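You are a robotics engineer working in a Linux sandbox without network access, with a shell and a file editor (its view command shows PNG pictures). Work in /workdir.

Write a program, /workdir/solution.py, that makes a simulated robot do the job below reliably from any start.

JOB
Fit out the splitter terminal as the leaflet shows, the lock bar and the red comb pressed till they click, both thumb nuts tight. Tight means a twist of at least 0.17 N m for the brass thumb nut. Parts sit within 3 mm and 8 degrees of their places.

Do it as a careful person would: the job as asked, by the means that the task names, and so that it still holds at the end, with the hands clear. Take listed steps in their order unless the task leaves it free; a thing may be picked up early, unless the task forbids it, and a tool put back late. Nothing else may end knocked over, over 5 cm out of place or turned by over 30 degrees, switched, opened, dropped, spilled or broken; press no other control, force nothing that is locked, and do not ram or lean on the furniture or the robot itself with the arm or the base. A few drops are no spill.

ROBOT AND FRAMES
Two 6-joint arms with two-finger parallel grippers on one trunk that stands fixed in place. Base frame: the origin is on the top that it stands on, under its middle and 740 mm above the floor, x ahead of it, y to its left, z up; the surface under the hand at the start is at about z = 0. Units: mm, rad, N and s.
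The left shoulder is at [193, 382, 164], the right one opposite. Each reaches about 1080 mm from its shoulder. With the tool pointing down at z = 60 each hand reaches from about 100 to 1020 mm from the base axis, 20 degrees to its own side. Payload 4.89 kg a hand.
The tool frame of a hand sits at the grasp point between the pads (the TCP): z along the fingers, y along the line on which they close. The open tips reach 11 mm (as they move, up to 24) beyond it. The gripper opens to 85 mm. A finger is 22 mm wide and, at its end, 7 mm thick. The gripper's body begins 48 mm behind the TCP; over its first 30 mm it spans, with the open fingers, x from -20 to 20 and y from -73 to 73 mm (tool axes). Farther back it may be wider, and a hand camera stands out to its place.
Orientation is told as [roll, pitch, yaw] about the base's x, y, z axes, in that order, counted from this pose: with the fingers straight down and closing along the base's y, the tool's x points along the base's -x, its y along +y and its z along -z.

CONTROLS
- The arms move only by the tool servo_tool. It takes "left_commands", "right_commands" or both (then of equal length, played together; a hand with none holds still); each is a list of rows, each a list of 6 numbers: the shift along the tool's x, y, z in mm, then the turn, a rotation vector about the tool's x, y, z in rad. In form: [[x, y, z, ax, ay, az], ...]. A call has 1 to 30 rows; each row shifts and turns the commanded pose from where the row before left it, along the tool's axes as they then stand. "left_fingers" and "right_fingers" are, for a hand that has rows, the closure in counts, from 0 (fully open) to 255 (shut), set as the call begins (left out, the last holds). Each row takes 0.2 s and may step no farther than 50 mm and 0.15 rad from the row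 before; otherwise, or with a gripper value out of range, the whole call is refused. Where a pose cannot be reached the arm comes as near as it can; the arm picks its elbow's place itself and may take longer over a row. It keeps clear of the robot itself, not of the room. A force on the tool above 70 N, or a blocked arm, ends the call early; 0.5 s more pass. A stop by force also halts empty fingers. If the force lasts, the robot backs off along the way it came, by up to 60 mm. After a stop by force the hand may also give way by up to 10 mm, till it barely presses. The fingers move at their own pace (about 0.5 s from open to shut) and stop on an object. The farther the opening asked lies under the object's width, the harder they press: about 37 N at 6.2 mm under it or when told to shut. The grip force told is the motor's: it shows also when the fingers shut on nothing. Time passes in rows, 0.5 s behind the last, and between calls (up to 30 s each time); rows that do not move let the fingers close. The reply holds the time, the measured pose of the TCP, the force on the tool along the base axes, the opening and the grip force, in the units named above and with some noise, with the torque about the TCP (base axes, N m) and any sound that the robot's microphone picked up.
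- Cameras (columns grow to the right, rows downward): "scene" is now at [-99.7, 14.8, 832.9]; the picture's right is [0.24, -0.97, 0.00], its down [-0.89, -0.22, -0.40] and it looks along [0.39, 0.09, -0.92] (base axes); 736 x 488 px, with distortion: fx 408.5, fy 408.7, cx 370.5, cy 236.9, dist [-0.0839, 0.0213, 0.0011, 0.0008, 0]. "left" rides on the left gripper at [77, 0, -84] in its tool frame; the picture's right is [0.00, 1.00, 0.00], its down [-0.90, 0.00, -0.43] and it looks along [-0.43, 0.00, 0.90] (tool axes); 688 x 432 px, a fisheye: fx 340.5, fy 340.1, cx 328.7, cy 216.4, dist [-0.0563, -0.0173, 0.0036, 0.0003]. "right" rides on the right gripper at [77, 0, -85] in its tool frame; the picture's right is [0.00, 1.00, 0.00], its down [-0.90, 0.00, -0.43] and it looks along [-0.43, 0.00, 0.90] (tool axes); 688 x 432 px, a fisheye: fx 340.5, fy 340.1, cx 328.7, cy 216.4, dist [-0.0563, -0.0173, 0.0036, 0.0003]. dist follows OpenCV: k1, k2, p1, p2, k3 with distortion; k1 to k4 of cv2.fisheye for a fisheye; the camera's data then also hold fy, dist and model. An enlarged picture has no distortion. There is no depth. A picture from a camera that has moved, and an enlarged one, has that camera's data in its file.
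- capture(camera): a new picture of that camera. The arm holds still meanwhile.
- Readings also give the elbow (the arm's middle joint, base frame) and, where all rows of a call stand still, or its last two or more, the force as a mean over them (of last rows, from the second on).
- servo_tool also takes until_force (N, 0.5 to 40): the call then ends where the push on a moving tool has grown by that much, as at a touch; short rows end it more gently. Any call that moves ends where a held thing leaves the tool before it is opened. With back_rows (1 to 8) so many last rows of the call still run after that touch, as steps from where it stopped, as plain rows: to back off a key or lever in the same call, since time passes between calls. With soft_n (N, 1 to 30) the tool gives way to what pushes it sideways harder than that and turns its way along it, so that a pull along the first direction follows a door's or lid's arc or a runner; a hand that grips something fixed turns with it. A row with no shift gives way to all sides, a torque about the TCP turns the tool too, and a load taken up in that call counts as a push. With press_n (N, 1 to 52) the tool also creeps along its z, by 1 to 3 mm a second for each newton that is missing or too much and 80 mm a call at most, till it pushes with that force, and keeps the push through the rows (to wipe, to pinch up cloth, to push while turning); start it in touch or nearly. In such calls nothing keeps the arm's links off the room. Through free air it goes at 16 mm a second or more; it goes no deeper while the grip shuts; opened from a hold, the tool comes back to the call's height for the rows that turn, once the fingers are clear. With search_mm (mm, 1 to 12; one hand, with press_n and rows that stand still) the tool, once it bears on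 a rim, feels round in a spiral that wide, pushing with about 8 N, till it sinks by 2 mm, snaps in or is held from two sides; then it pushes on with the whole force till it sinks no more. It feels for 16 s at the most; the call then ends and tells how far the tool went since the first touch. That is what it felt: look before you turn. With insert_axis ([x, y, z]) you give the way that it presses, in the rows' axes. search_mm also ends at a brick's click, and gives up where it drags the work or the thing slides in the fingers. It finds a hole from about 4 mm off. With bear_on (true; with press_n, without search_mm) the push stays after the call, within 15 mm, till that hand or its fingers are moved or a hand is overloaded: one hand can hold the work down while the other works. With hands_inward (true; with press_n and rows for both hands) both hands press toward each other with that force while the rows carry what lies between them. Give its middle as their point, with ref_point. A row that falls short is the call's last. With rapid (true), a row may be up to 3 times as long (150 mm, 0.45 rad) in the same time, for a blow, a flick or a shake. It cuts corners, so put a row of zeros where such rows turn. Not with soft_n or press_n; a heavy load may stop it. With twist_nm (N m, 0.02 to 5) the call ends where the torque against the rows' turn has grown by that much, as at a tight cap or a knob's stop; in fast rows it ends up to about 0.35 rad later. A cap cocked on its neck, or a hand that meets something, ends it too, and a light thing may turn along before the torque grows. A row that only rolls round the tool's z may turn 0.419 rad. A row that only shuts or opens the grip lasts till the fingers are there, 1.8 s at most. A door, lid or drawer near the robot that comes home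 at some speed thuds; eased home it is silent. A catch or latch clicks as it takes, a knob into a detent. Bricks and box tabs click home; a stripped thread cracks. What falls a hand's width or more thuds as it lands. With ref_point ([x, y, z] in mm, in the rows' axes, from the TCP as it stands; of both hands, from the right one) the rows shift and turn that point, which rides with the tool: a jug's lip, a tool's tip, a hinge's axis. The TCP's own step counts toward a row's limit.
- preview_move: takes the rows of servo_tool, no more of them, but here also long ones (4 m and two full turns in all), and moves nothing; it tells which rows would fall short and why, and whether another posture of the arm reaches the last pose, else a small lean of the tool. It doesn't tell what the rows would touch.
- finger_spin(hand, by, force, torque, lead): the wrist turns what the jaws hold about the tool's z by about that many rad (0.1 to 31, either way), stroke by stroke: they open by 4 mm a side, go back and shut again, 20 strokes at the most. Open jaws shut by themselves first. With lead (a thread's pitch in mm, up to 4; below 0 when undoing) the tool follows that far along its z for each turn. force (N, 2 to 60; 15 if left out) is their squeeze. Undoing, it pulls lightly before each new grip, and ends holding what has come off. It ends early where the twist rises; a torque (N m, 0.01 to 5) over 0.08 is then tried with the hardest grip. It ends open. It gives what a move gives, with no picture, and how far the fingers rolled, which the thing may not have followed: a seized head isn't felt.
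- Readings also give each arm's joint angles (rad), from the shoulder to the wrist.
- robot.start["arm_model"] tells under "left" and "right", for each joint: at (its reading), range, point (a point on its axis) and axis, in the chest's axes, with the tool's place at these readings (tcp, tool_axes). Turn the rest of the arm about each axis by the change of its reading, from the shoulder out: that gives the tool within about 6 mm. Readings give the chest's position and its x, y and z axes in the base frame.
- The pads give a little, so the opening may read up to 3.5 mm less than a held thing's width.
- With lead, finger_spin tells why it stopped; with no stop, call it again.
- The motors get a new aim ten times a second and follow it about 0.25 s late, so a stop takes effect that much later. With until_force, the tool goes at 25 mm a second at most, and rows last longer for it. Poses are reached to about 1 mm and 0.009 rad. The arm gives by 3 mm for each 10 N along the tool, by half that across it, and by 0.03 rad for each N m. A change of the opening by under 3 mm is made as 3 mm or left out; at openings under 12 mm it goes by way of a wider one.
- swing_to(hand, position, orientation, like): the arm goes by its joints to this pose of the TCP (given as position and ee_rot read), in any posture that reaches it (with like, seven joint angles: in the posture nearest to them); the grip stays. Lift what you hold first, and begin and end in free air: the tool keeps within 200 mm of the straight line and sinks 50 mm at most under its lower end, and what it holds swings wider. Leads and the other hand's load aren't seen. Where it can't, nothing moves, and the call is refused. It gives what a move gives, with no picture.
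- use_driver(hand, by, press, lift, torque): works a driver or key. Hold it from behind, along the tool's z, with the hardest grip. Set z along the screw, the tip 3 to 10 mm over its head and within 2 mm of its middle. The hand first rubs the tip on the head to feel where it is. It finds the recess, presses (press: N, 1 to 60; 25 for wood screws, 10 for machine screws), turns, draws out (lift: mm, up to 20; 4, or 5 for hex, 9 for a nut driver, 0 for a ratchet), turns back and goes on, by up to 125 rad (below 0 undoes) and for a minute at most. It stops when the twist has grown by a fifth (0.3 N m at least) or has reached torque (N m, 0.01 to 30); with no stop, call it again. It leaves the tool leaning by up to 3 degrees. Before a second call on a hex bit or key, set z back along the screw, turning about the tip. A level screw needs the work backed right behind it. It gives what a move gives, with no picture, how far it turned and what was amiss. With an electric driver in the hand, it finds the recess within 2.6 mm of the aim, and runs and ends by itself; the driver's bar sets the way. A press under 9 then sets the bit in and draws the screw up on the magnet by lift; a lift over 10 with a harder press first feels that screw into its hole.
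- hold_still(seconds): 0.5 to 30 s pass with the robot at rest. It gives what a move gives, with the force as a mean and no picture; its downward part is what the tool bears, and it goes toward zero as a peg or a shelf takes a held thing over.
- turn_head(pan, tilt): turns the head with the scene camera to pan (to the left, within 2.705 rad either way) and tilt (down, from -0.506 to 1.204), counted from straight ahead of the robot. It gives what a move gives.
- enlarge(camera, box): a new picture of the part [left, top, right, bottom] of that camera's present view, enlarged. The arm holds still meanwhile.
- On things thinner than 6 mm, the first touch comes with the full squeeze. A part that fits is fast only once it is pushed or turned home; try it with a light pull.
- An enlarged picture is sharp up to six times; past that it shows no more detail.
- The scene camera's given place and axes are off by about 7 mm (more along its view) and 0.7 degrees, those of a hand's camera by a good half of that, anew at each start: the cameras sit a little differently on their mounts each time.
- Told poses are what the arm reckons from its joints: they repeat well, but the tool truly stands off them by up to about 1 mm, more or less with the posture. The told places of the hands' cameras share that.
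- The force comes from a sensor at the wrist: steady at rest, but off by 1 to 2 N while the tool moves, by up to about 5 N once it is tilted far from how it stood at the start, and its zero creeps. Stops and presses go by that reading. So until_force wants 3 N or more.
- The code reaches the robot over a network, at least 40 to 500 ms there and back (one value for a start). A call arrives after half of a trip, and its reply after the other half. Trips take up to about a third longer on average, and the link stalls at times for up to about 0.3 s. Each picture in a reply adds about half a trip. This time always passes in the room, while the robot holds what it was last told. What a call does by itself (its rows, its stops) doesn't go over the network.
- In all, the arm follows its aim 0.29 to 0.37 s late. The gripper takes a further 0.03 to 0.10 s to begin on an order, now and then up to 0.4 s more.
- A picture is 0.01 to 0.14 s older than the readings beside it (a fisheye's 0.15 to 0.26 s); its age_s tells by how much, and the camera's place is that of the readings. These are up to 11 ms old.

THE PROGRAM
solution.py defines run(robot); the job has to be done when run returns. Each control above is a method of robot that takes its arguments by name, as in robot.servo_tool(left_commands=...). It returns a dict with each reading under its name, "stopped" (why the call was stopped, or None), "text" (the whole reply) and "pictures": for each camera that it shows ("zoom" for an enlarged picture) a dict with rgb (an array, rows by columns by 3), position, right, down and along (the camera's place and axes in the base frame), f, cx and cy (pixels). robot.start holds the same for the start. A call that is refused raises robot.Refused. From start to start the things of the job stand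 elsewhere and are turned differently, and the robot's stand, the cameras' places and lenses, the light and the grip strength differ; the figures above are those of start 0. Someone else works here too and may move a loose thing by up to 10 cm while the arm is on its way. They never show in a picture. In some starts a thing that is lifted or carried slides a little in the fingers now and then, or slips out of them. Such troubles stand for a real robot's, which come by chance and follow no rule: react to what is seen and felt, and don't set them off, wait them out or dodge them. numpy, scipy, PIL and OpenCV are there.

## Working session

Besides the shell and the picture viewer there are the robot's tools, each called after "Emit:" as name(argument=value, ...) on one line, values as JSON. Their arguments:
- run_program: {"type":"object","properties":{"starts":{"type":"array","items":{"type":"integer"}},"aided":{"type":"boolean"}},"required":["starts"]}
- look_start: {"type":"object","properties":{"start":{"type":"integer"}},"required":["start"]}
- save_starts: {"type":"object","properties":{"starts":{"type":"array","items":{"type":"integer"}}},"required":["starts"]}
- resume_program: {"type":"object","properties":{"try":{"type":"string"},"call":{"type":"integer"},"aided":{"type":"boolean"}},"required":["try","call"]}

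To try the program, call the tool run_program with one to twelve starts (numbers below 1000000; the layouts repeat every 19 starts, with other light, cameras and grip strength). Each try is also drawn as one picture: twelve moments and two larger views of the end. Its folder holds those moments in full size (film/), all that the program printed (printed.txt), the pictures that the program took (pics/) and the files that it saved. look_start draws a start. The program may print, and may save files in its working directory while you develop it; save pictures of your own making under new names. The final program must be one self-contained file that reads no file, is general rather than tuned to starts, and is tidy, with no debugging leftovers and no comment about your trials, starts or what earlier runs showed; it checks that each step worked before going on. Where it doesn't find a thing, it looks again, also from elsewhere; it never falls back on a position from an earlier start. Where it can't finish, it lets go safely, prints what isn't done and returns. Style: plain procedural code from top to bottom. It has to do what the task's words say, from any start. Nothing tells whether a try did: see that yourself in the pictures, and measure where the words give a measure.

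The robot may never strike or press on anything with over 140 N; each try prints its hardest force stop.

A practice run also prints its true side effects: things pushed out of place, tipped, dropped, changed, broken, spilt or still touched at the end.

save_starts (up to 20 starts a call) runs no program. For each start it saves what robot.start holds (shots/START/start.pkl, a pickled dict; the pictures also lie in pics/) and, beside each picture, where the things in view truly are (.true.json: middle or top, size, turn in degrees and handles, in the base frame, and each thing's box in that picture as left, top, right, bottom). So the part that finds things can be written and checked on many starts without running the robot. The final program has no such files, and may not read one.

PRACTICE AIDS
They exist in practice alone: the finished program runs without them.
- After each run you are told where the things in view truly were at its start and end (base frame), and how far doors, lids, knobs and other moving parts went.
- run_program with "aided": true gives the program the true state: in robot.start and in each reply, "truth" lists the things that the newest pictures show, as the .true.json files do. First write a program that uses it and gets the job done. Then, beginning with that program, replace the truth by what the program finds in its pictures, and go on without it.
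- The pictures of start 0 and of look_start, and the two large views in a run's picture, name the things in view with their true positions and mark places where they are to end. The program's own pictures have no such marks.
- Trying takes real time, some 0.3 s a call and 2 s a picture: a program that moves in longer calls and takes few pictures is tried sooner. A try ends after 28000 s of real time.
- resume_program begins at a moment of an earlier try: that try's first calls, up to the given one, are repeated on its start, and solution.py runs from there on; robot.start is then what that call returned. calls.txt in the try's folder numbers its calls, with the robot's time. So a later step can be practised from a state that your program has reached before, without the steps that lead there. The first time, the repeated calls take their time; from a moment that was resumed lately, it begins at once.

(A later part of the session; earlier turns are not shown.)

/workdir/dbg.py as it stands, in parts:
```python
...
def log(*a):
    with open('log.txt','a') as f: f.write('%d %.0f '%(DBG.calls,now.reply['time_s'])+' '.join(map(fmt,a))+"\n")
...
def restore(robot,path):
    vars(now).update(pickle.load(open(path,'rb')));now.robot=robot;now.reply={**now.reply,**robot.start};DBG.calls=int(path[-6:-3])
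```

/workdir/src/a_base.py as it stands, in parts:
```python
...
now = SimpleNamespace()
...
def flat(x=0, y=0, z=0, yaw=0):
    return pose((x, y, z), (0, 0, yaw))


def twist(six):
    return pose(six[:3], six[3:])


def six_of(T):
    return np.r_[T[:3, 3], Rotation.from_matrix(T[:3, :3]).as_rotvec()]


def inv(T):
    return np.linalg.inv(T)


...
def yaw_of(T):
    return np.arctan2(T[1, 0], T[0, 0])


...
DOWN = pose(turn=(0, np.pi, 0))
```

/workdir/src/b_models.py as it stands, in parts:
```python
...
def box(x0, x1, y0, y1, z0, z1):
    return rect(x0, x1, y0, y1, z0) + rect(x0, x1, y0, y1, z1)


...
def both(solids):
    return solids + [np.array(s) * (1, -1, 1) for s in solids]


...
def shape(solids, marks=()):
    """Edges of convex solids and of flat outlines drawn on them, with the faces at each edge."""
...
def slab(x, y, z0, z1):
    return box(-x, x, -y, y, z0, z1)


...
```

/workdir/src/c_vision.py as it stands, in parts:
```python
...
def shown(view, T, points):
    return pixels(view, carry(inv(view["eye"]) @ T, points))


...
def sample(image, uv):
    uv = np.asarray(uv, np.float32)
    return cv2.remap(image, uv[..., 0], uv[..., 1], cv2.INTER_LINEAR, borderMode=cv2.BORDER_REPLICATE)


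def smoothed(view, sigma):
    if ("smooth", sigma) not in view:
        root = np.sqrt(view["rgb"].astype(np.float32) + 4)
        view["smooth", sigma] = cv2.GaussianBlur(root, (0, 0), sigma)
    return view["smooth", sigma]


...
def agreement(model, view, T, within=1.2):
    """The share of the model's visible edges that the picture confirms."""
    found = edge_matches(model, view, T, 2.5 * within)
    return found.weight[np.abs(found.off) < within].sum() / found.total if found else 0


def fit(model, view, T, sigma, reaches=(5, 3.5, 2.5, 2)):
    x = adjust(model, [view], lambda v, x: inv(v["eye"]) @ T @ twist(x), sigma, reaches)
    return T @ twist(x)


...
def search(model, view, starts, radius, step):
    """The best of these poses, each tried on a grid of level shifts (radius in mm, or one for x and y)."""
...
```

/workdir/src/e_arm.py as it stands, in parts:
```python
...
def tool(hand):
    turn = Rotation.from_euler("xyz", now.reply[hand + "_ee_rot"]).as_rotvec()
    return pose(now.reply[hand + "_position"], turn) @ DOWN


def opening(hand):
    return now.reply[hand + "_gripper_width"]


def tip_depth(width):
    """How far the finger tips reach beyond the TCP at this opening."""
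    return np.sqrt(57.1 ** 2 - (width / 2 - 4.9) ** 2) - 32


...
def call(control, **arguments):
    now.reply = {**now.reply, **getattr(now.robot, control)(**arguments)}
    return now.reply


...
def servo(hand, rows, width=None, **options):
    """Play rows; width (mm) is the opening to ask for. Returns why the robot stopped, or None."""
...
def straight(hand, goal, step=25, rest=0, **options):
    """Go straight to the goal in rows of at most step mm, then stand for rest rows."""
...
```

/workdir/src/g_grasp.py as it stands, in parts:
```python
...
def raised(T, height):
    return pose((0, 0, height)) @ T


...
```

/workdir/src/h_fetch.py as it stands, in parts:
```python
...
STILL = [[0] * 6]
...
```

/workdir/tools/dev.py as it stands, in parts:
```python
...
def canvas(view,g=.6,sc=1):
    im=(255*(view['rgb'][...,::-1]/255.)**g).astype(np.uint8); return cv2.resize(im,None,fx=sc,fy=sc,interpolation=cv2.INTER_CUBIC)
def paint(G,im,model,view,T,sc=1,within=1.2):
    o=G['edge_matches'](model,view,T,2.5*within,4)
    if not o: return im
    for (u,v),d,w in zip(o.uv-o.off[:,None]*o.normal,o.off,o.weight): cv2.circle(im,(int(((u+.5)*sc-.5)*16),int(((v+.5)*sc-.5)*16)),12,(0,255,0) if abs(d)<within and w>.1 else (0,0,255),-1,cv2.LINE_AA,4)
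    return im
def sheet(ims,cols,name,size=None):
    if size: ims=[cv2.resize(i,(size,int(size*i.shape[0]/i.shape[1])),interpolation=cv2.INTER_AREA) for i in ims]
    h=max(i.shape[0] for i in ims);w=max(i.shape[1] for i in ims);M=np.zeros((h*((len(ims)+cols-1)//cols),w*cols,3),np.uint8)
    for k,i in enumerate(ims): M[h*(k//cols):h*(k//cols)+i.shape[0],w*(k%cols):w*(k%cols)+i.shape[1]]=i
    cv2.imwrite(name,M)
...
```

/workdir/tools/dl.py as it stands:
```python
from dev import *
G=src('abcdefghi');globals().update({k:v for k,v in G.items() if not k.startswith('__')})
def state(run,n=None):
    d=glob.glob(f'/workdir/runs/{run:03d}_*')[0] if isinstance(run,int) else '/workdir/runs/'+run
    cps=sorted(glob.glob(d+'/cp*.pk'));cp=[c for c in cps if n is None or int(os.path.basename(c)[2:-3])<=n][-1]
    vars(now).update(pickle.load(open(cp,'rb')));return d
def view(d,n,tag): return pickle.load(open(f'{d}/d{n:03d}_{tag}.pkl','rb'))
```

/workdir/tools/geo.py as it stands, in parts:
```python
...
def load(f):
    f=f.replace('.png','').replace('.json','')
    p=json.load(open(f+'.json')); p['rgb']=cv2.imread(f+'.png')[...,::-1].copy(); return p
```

View /workdir/v/a.png

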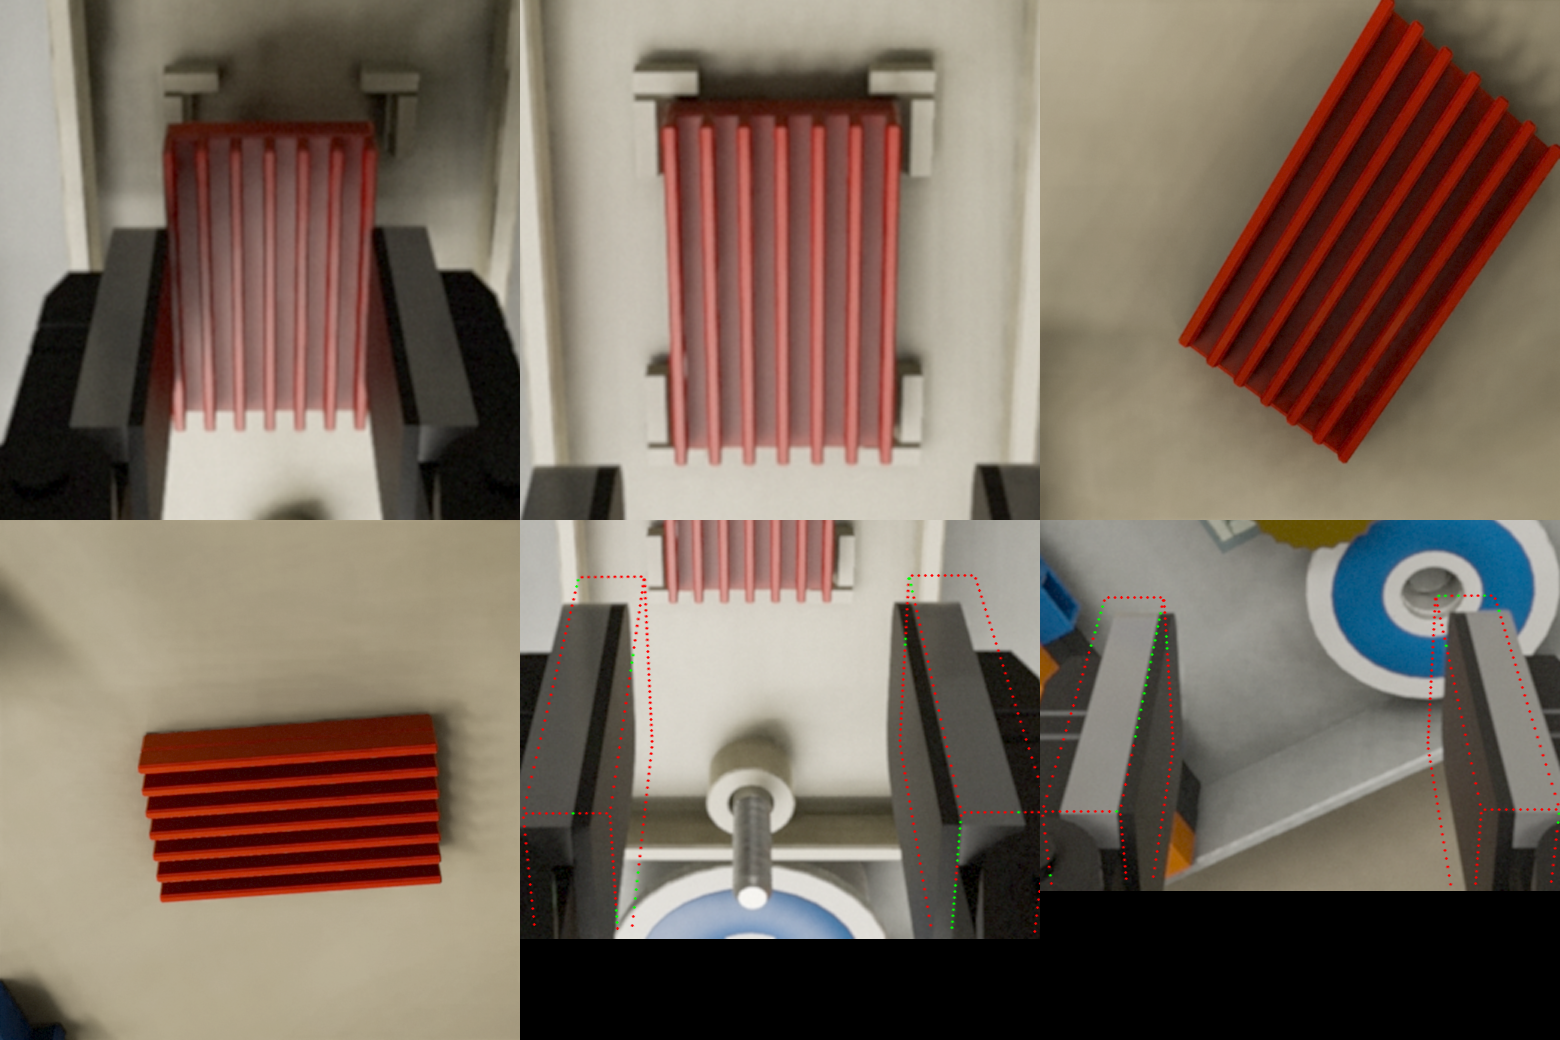

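```bash
cd /workdir && cat > tools/d10.py <<'E'
from dl import *
import re
def width(d,n,h):
    t=open(d+'/texts.txt').read();t=t[:t.index('#%d '%n)];return float(re.findall(h+r'_gripper_width: (\S+)',t)[-1])
def pads(w,x=11,L=37.5):
    t=tip_depth(w);return shape(both([box(-x,x,w/2,w/2+7,t-L,t)]),[[(x,s*(w/2+1.85),t),(x,s*(w/2+1.85),t-L)] for s in(1,-1)])
def pads(w,x=11,L=37.5):
    t=tip_depth(w);return shape(both([box(-x,x,w/2,w/2+1.8,t-L,t),box(-x,x,w/2+1.85,w/2+7,t-L,t)]))
ims=[]
for run,ns in((16,(57,95,112,145,173)),(18,(217,249,297,313,330,343)),(20,(403,416,441,457))):
    d=state(run)
    for n in ns:
        f=glob.glob(f'{d}/d{n:03d}_look.pkl')
        if not f: continue
        v=view(d,n,'look');h=v['camera'];w=width(d,n,h);v['screens']=[];T=v['tools'][h];P=pads(w)
        S=search(P,v,[T@flat(z=z) for z in(-4,-2,0,2,4)],4,.5)
        S=fit(P,v,S,(2,2,2,.002,.002,.002),(4,3,2.5,2))
        print(run,n,h,w,six_of(inv(T)@S)*np.repeat((1,1e3),3),round(agreement(P,v,S),2))
        if n in(95,112,403): 
            u=shown(v,T,[(0,0,10)])[0].astype(int)*2;ims.append(paint(G,canvas(v,.6,2),P,v,S,2)[u[1]-150:u[1]+200,u[0]-260:u[0]+260])
sheet(ims,3,'/workdir/v/a.png')
E
cd tools && python d10.py
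```

```text
16 57 left 41.2 [-0.79  0.94  0.31  0.08  0.01 -0.12] 0.53
16 95 left 41.2 [-1.25  0.58  0.63  0.14  0.03 -0.05] 0.47
16 112 right 48.0 [ 0.12 -1.31 -1.2   0.01 -0.04 -0.03] 0.46
16 145 left 41.2 [-1.58  0.61  0.08 -0.07 -0.1   0.04] 0.45
16 173 left 41.2 [-3.17  0.84  1.94 -0.2   0.09 -0.08] 0.5
18 217 left 27.9 [-0.86  0.42 -0.08 -0.22 -0.06 -0.08] 0.58
18 249 left 66.0 [-0.94  0.36 -0.29  0.12 -0.06 -0.1 ] 0.57
18 297 left 60.5 [-0.14  0.37 -0.27 -0.2  -0.06  0.12] 0.54
18 313 left 30.0 [-2.4   0.12  0.81  0.   -0.09  0.  ] 0.64
18 330 right 30.4 [-1.18  1.44  0.66 -0.02 -0.01 -0.01] 0.59
18 343 right 30.0 [-0.92  1.7   0.1  -0.08 -0.03  0.02] 0.48
20 403 right 53.6 [-1.88  1.67 -0.19 -0.3  -0.08  0.08] 0.41
20 416 right 37.6 [-2.55 -0.91 -1.02 -0.02 -0.06  0.01] 0.44
20 441 right 26.0 [-1.36 -1.69 -0.17  0.17 -0.08 -0.18] 0.54
20 457 right 38.0 [-1.75  1.7   0.04 -0.13 -0.01  0.1 ] 0.42
```

View /workdir/v/a.png

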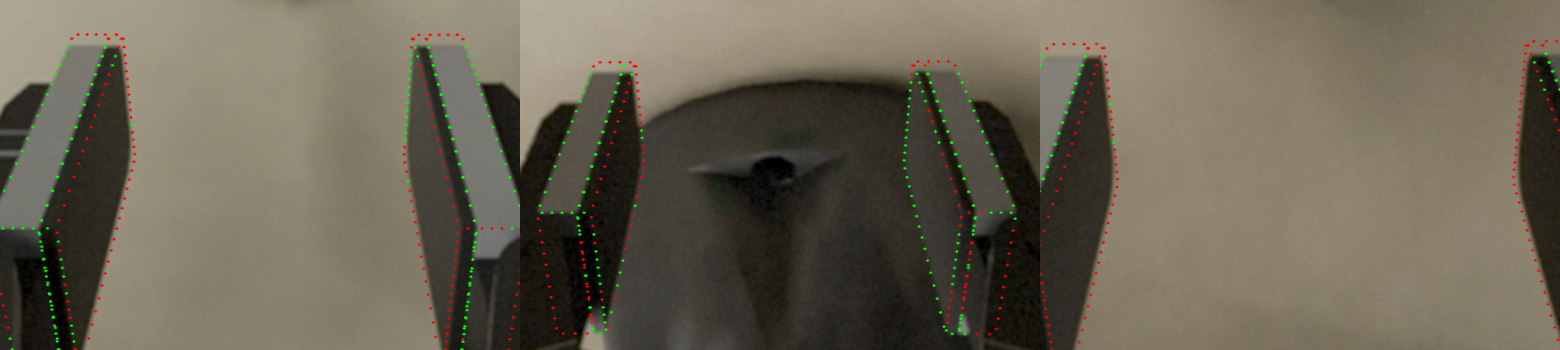

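```bash
cd /workdir && cat > tools/d10.py <<'E'
from dl import *
import re
def width(d,n,h):
    t=open(d+'/texts.txt').read();t=t[:t.index('#%d '%n)];return float(re.findall(h+r'_gripper_width: (\S+)',t)[-1])
ims=[]
for run in(16,19,20):
    d=state(run)
    for f in sorted(glob.glob(d+'/d*_lo*.pkl')):
        n=int(os.path.basename(f)[1:4]);v=pickle.load(open(f,'rb'));h=v['camera']
        if h!='right': continue
        w=width(d,n,h);T=v['tools'][h];t=tip_depth(w)
        ys=np.arange(-50,50.01,.1);best=[]
        P=sample(smoothed(v,.8),shown(v,T,[[(10,y,z) for y in ys] for z in np.arange(t-30,t-6,1.)])).mean(0).sum(1)
        g=np.abs(np.gradient(P));g[np.abs(np.abs(ys)-w/2-3)>8]=0
        c=np.convolve(g,g);k=c[1000-80:1000+81].argmax()-80
        print(run,f[-13:-4],w,'sym',k*.05, 'cam',(inv(T)@v['eye'])[:3,3], ('part',(inv(T)@v['items'][0])[:3,3],round(np.degrees(yaw_of(inv(T)@v['items'][0]@DOWN)))) if 'load' in f else '')
E
cd tools && python d10.py
```

```text
16 d112_look 48.0 sym -1.3 cam [ 81.29  -2.14 -95.16] 
16 d125_look 40.4 sym -1.3 cam [ 79.72  -2.46 -94.51] 
16 d133_load 27.2 sym 1.75 cam [ 79.79   0.34 -94.72] ('part', array([-1.48,  1.7 , 30.06]), 0)
16 d137_load 27.2 sym 1.9500000000000002 cam [ 80.09   0.46 -94.72] ('part', array([ 0.87,  2.28, 27.65]), 0)
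16 d192_look 25.2 sym 1.55 cam [ 79.62   0.3  -94.66] 
16 d200_load 12.0 sym 1.9000000000000001 cam [ 80.38   0.47 -94.36] ('part', array([-41.16,   1.86,  22.83]), -180)
16 d204_load 12.0 sym 1.7000000000000002 cam [ 79.78   0.35 -94.43] ('part', array([-29.64,   1.83,  18.93]), 180)
16 d208_load 12.0 sym 1.6500000000000001 cam [ 79.71   0.41 -94.31] ('part', array([-29.41,   1.68,  20.99]), -180)
16 d212_load 12.0 sym 2.2 cam [ 80.25   0.91 -94.34] ('part', array([-25.38,   2.36,  20.68]), 180)
19 d330_look 30.4 sym 1.4000000000000001 cam [ 80.85   0.27 -94.74] 
19 d343_look 30.0 sym 1.75 cam [ 80.6    0.35 -94.77] 
19 d353_look 30.0 sym 1.55 cam [ 80.76   0.21 -94.48] 
19 d363_look 30.0 sym 1.7000000000000002 cam [ 80.71   0.41 -94.57] 
19 d371_load 16.0 sym 1.8 cam [ 80.28   0.34 -94.58] ('part', array([-0.76,  1.76, 31.01]), 0)
19 d379_look 69.9 sym -0.9500000000000001 cam [ 79.19  -2.01 -94.7 ] 
19 d387_load 56.0 sym -1.85 cam [ 81.13  -2.67 -94.45] ('part', array([ 3.04, -1.98, 23.64]), 0)
20 d395_look 0.0 sym 1.85 cam [ 79.66   0.31 -94.71] 
20 d403_look 53.6 sym 1.6500000000000001 cam [ 79.76   0.38 -94.56] 
20 d416_look 37.6 sym -0.9500000000000001 cam [ 78.94  -2.1  -94.68] 
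20 d424_load 24.1 sym -1.8 cam [ 80.68  -2.69 -94.42] ('part', array([ 4.12, -3.01, 27.45]), 0)
20 d428_load 24.1 sym 3.5500000000000003 cam [ 80.78  -2.54 -94.63] ('part', array([ 0.57, -2.9 , 27.42]), 0)
20 d441_look 26.0 sym -1.75 cam [ 80.6  -2.5 -94.6] 
20 d449_load 12.0 sym 3.5500000000000003 cam [ 80.53  -2.67 -94.87] ('part', array([ 0.74, -2.28, 31.04]), 0)
20 d457_look 38.0 sym 1.7000000000000002 cam [ 80.02   0.48 -94.77] 
20 d465_load 24.4 sym -1.8 cam [ 80.24  -2.49 -94.57] ('part', array([-0.76, -1.77, 31.41]), 0)
20 d475_look 38.0 sym -0.35000000000000003 cam [ 78.99  -1.53 -94.48] 
20 d483_load 24.4 sym 1.85 cam [ 80.24   0.53 -94.66] ('part', array([ 1.53,  1.85, 31.71]), 0)
```

```bash
cd /workdir && cat > tools/d10.py <<'E'
from dl import *
d=state(20)
print(six_of(now.on_tool['right']),six_of(now.mount['right'])*np.repeat((1,1e3),3))
for f in sorted(glob.glob(d+'/d*_lo*.pkl'))[:9]:
    v=pickle.load(open(f,'rb'));T=v['tools']['right']
    print(f[-13:-4],six_of(inv(T@now.on_tool['right'])@v['told'])*np.repeat((1,1e3),3),v['f'],v['cx'],v['cy'],v['rgb'].shape,[k for k in v if k not in('rgb','f','cx','cy')] if '395' in f else '')
E
cd tools && python d10.py; grep -A6 '^#424 ' ../runs/020_start7/texts.txt | cut -c1-500
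```

```text
[ 74.2   -0.75 -83.1   -0.35  -0.35   1.54] [ -1.07   0.66 -12.55   5.15  -7.41   5.43]
d395_look [ 2.17 -0.6  -0.28  3.92  1.75  1.91] 583.5 392.4 330.0 (688, 688, 3) ['position', 'right', 'down', 'along', 'age_s', 'told', 'eye', 'camera', 'screens', 'balls', 'items', 'tools']
d403_look [ 2.22 -0.73 -0.18  1.72  0.7   1.74] 529.4 332.6 391.4 (688, 688, 3) 
d416_look [-0.27  0.09  0.06 -0.92 -0.5   0.39] 485.6 335.5 395.4 (688, 688, 3) 
d424_load [-0.9  -1.64 -0.45  2.21 -3.64 -0.33] 578.7 328.4 287.4 (688, 688, 3) 
d428_load [-0.75 -1.63 -0.69  1.98 -4.01 -0.18] 571.6 354.8 299.6 (688, 688, 3) 
d441_look [-0.72 -1.47 -0.58  0.91 -4.05 -1.73] 481.2 338.1 397.2 (688, 688, 3) 
d449_load [-0.89 -1.37 -0.8   7.22 -4.62 -1.91] 389.1 332.8 373.6 (688, 688, 3) 
d457_look [ 2.32 -0.91 -0.48  4.1   0.12  0.88] 496.4 336.8 396.7 (688, 688, 3) 
d465_load [-0.71 -1.17 -0.4   2.53 -4.87 -1.45] 627.0 328.2 287.4 (688, 688, 3) 
#424 enlarge {'camera': 'right', 'box': [170, 108, 499, 372]}
1.70 times; it has an f, cx and cy of its own
#425 servo_tool {'right_commands': (3, array([-3.99,  3.01,  3.01, -0.  , -0.  , -0.  ]))}
time_s: 779.6
left_position: [191.6, 167.7, 620.8]
left_ee_rot: [0.002, 0.007, -0.804]
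left_force: [-0.9, 0.1, 0.9]
```

```bash
cd /workdir && cat > tools/d10.py <<'E'
from dl import *
D={'left':[],'right':[]}
for run in(16,18,19,20):
    d=state(run)
    for f in sorted(glob.glob(d+'/d*_*.pkl')):
        if 'seat.' in f or 'tray' in f: continue
        v=pickle.load(open(f,'rb'));h=v['camera'];D[h].append((v['tools'][h],v['told'],f[-13:-4]))
for h in D:
    M=now.on_tool[h]
    def res(x,k): return np.array([six_of(inv(twist(x[:6]*k)@T@M@twist(x[6:]))@C)*np.repeat((1,1e3),3) for T,C,_ in D[h]])
    for k in (np.zeros(6),np.r_[1,1,1,0,0,0],np.ones(6)):
        s=least_squares(lambda x:(res(x,k)*np.repeat((1,.2),3)).ravel(),np.zeros(12),x_scale=np.tile(np.repeat((1,.001),3),2))
        print(h,len(D[h]),s.x*np.tile(np.repeat((1,1e3),3),2),'rms',res(s.x,k).std(0))
    if h=='right':
        for (T,C,f) in sorted(D[h],key=lambda a:yaw_of(a[0]@DOWN))[::2]: print(f,T[:3,3].round(),round(yaw_of(T@DOWN),2),T[2,2].round(2),six_of(inv(T@M)@C)*np.repeat((1,1e3),3))
E
cd tools && python d10.py; cat ../runs/020_start7/pics/$(ls ../runs/020_start7/pics | head -1)
```

```text
left 35 [ 0.    3.09  1.09 -1.71 -1.77  6.53  0.34  0.21  0.13  3.36 -0.99  0.03] rms [0.28 0.42 0.24 1.82 2.66 1.46]
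left 35 [-0.16 -0.46 -0.73 -6.48  0.49  1.37  0.34  0.6  -0.48  3.36 -0.99  0.03] rms [0.18 0.16 0.14 1.82 2.66 1.46]
left 35 [ 0.29 -0.37 -1.38  0.51 -2.72 -0.03  0.35  0.49 -0.26  3.53 -0.7   0.18] rms [0.2  0.2  0.24 0.87 0.72 0.68]
right 45 [ 0.   -9.    3.07 -0.23 -0.59 -0.41  1.36 -1.3  -0.48  3.44 -0.24  0.66] rms [1.35 0.51 0.3  1.96 2.13 1.18]
right 45 [ 1.56 -0.34  0.55 -3.21  3.79  4.    0.71 -1.55  0.02  3.44 -0.24  0.66] rms [0.14 0.2  0.16 1.96 2.13 1.18]
right 45 [ 2.02 -0.2  -0.11  0.66 -2.63 -0.09  0.71 -1.58  0.09  2.95 -1.11  0.17] rms [0.14 0.2  0.24 1.08 0.68 0.62]
d330_look [ 224. -291.   95.] -2.35 -0.96 [ 2.1  -1.7  -0.82  6.62 -0.68  0.84]
89_seated [335. -78. 134.] -2.1 -1.0 [ 1.92 -1.96 -0.67  4.71  0.59  0.14]
d353_look [ 231. -222.   96.] -1.97 -1.0 [ 2.06 -1.7  -0.55  4.22  1.63  1.6 ]
d343_look [ 231. -221.   94.] -1.96 -1.0 [ 2.2  -1.45 -0.74  5.33  1.72  1.31]
d343_look [ 231. -221.   94.] -1.96 -1.0 [ 2.19 -1.67 -0.8   4.53  1.51  1.94]
d363_look [ 232. -224.   96.] -1.96 -1.0 [ 2.48 -1.75 -0.33  4.78  0.98  1.49]
d443_look [ 231. -221.   95.] -1.96 -1.0 [ 2.38 -1.5  -0.46  4.01  1.05  1.66]
d433_look [ 233. -220.   95.] -1.96 -1.0 [ 2.3  -1.73 -0.54  4.51  1.38  0.91]
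d413_look [ 229. -223.   96.] -1.96 -1.0 [ 2.31 -1.47 -0.58  5.65  0.5   1.13]
d200_load [254.  27.  68.] -1.57 -1.0 [ 2.33 -1.39 -0.28  2.75  1.78  1.66]
d483_load [337. -79.  92.] -1.57 -1.0 [ 2.37 -1.14 -0.49  2.77  0.79  1.16]
d212_load [252.  11.  59.] -1.57 -1.0 [ 2.76 -1.29 -0.2   3.39  0.94  1.26]
76_seated [335. -77. 101.] -1.57 -1.0 [ 2.35 -0.98 -0.45  3.73  2.26  1.9 ]
d457_look [ 352. -362.   95.] -1.57 -1.0 [ 2.32 -0.91 -0.48  4.1   0.12  0.88]
d192_look [443.  41.  91.] -1.36 -1.0 [ 2.14 -0.58 -0.22  2.88  0.76  1.94]
d395_look [ 558. -298.   95.] -1.35 -0.95 [ 2.17 -0.6  -0.28  3.92  1.75  1.91]
d416_look [ 459. -247.   92.] 0.22 -1.0 [-0.27  0.09  0.06 -0.92 -0.5   0.39]
d125_look [196. 280.  90.] 0.63 -1.0 [-0.63 -0.68 -0.13 -1.97 -0.89 -0.15]
d449_load [338. -20.  91.] 1.56 -1.0 [-0.89 -1.37 -0.8   7.22 -4.62 -1.91]
d387_load [338. -21.  84.] 1.57 -1.0 [-0.89 -2.03 -0.68  2.26 -3.92 -1.49]
d428_load [333. -17.  62.] 1.57 -1.0 [-0.75 -1.63 -0.69  1.98 -4.01 -0.18]
33_seated [334. -20. 102.] 1.57 -1.0 [-0.7  -1.37 -0.55  2.03 -3.68 -0.35]
d112_look [158. 302.  89.] 2.19 -0.96 [-0.35 -1.87 -1.39  3.24 -3.79 -2.47]
{"position": [335.9, -94.5, 178.1], "right": [-1.0, 0.0023, -0.0043], "down": [0.0002, 0.8999, 0.4362], "along": [0.0049, 0.4362, -0.8999], "f": 490.4, "cx": 345.7, "cy": 423.0, "age_s": 0.199}
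```

```bash
cd /workdir && cat > tools/d10.py <<'E'
from dl import *
d=state(20,438)
def comb(z,h,t,b=12,a=20): return shape([slab(a,b,0,z)]+[box(-a,a,y-t,y+t,z,h) for y in np.linspace(t-b,b-t,7)])
V=[view(d,428,'load'),view(d,433,'seated'),view(d,424,'load')];out=[]
for z,h,t in itertools.product((2.5,3,3.5,4,4.5),(7,7.5,8),(.5,.65,.8)):
    m=comb(z,h,t);q=[]
    for v in V:
        v['screens']=v['screens'][:1]
        T=search(m,v,[v['items'][0]],(5,1.5),.4);T=fit(m,v,T,(2,1,.5,.003,.003,.005),(3,2.5,2,2));q.append(agreement(m,v,T,1.2))
    out.append((round(sum(q)/3,3),z,h,t))
print(sorted(out)[::-1][:8])
E
cd tools && python d10.py; grep -o '"name": "[a-z ]*", "centre": [^]]*], "size": [^]]*]' -h ../shots/*/pics/*.true.json | sed 's/"centre": [^]]*], //' | sort | uniq -c
```

```text
[(np.float64(0.86), 4, 7.5, 0.5), (np.float64(0.851), 4, 8, 0.5), (np.float64(0.849), 3.5, 7.5, 0.5), (np.float64(0.846), 3.5, 7, 0.5), (np.float64(0.844), 3, 7, 0.5), (np.float64(0.842), 4, 7, 0.5), (np.float64(0.836), 4.5, 7.5, 0.5), (np.float64(0.833), 4.5, 8, 0.5)]
     69 "name": "black splitter block", "size": [80.0, 46.0, 14.0]
    138 "name": "blue duplex adapter", "size": [35.0, 27.0, 9.0]
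     12 "name": "brass thumb nut", "size": [25.0, 25.0, 18.0]
    129 "name": "cable grommet", "size": [24.0, 14.0, 16.0]
     69 "name": "clear cassette cover", "size": [140.0, 56.0, 15.0]
     69 "name": "cream splice cassette", "size": [140.0, 56.0, 11.0]
    273 "name": "green duplex adapter", "size": [35.0, 27.0, 9.0]
     69 "name": "orange lock bar", "size": [270.0, 12.0, 10.0]
    138 "name": "routing drum", "size": [52.0, 52.0, 20.0]
    138 "name": "tray spacer", "size": [16.0, 16.0, 18.0]
```

```bash
cd /workdir && cat > exp.py <<'E'
RESUME='/workdir/runs/020_start7/cp472.pk'
def run(robot):
    restore(robot,RESUME)
    h='right'
    straight(h,raised(tool(h),-(tool(h)[2,3]-66.7)),width=36,rest=1)
    for _ in range(2):
        call("finger_spin", hand=h, by=31, force=15, torque=0.25, lead=1.0)
        log("spin", tool(h)[:3,3], now.reply["stopped"], now.reply["text"])
    servo(h,STILL,17)
    for k in range(6):
        servo(h,[[0,0,0,0,0,.01]]*3+STILL*2);log('tw',now.reply[h+'_ee_rot'],now.reply[h+'_moment'],opening(h))
    servo(h,STILL,36)
E
./mk
```

```text
(no output)
```

Emit:
resume_program(try="020_start7", call=472)

```text
start 7: the program ran to its end; ended at 1039 s after 11 calls; force stops 1, the hardest at 73 N; side effects: none; picture: runs/021_start7/film.png
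truly, at the start (base frame, mm): black splitter block middle [526.0, 377.0, 7.0], turned -109.0 degrees; green duplex adapter middle [107.0, 151.0, 5.0], turned -32.0 degrees; green duplex adapter middle [367.0, 195.0, 5.0], turned -110.0 degrees; green duplex adapter middle [148.0, 318.0, 5.0], turned 36.0 degrees; blue duplex adapter middle [177.0, 9.0, 5.0], turned 94.0 degrees; blue duplex adapter middle [424.0, 508.0, 5.0], turned 9.0 degrees; routing drum middle [254.0, 508.0, 10.0], turned -18.0 degrees; cable grommet middle [461.0, 251.0, 8.0], turned 7.0 degrees; tray spacer middle [227.0, -234.0, 9.0], turned 104.0 degrees; routing drum middle [353.0, 306.0, 10.0], turned -34.0 degrees; cable grommet middle [353.0, 426.0, 8.0], turned -100.0 degrees; tray spacer middle [209.0, -305.0, 9.0], turned 30.0 degrees; cream splice cassette middle [334.0, -258.0, 6.0], turned -152.0 degrees; clear cassette cover middle [477.0, -513.0, 8.0], turned -92.0 degrees; orange lock bar middle [451.0, 9.0, 5.0], turned 102.0 degrees; brass thumb nut middle [350.0, -362.0, 9.0], turned 160.0 degrees
truly, at the end (base frame, mm): black splitter block middle [335.0, -21.0, 11.0], turned -90.0 degrees; green duplex adapter middle [252.0, 43.0, 19.0], turned -90.0 degrees; green duplex adapter middle [252.0, 85.0, 19.0], turned -90.0 degrees; green duplex adapter middle [252.0, 0.0, 19.0], turned 90.0 degrees; green duplex adapter middle [252.0, -41.0, 19.0], turned -90.0 degrees; blue duplex adapter middle [252.0, -83.0, 19.0], turned 90.0 degrees; blue duplex adapter middle [252.0, -125.0, 19.0], turned -90.0 degrees; routing drum middle [335.0, -126.0, 14.0], turned 116.0 degrees; cable grommet middle [398.0, -65.0, 22.0], turned -90.0 degrees; tray spacer middle [336.0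, 38.0, 13.0], turned -100.0 degrees; routing drum middle [335.0, 84.0, 14.0], turned 34.0 degrees; cable grommet middle [398.0, 25.0, 22.0], turned -90.0 degrees; cream splice cassette middle [335.0, -20.0, 28.0], turned -90.0 degrees; clear cassette cover middle [335.0, -21.0, 40.0], turned -90.0 degrees; orange lock bar middle [252.0, -20.0, 29.0], turned 90.0 degrees; brass thumb nut middle [335.0, 38.0, 45.0], turned -49.0 degrees
```

```bash
cd /workdir && sed 's/left_position.*left_elbow//; s/right_joint.*pan, tilt//' runs/021_start7/log.txt | cut -c1-700
```

```text
474 1014 spin [334.8 37.8 66.1] the twist at the wrist rose to the torque asked for time_s: 1014.3 : [-36.0, 478.0, 574.2] right_position: [334.8, 37.8, 66.1] right_ee_rot: [0.0, 0.012, 0.949] right_force: [0.3, -0.2, -0.1] right_mean force: [0.35, -0.1, -0.02] right_moment: [0.02, 0.04, 0.01] right_gripper_width: 36.4 right_grip_force: 0.0 : [0.0, 1.201] stops so far: 1, the hardest at 73 N fingers rolled: 3.176 strokes: 4 stopped: the twist at the wrist rose to the torque asked for
475 1026 spin [334.8 37.8 66. ] the twist at the wrist rose to the torque asked for time_s: 1026.0 : [-36.0, 478.0, 574.2] right_position: [334.8, 37.8, 66.0] right_ee_rot: [-0.002, 0.012, 0.962] right_force: [0.4, -0.2, 0.3] right_mean force: [0.35, 0.11, 0.05] right_moment: [0.03, 0.04, 0.01] right_gripper_width: 36.4 right_grip_force: 0.2 : [0.0, 1.201] stops so far: 1, the hardest at 73 N fingers rolled: 0.0 strokes: 2 stopped: the twist at the wrist rose to the torque asked for
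477 1029 tw [0.0, 0.011, 0.939] [-0.05, -0.02, 0.42] 24.40
478 1031 tw [0.0, 0.01, 0.911] [0.21, 0.17, 0.37] 24.40
479 1032 tw [0.002, 0.01, 0.879] [0.16, 0.18, 0.36] 24.80
480 1034 tw [0.002, 0.011, 0.854] [-0.03, 0.08, 0.25] 24.80
481 1036 tw [0.002, 0.011, 0.82] [-0.13, -0.07, 0.31] 24.80
482 1038 tw [0.002, 0.01, 0.792] [-0.19, -0.05, 0.21] 24.80
```

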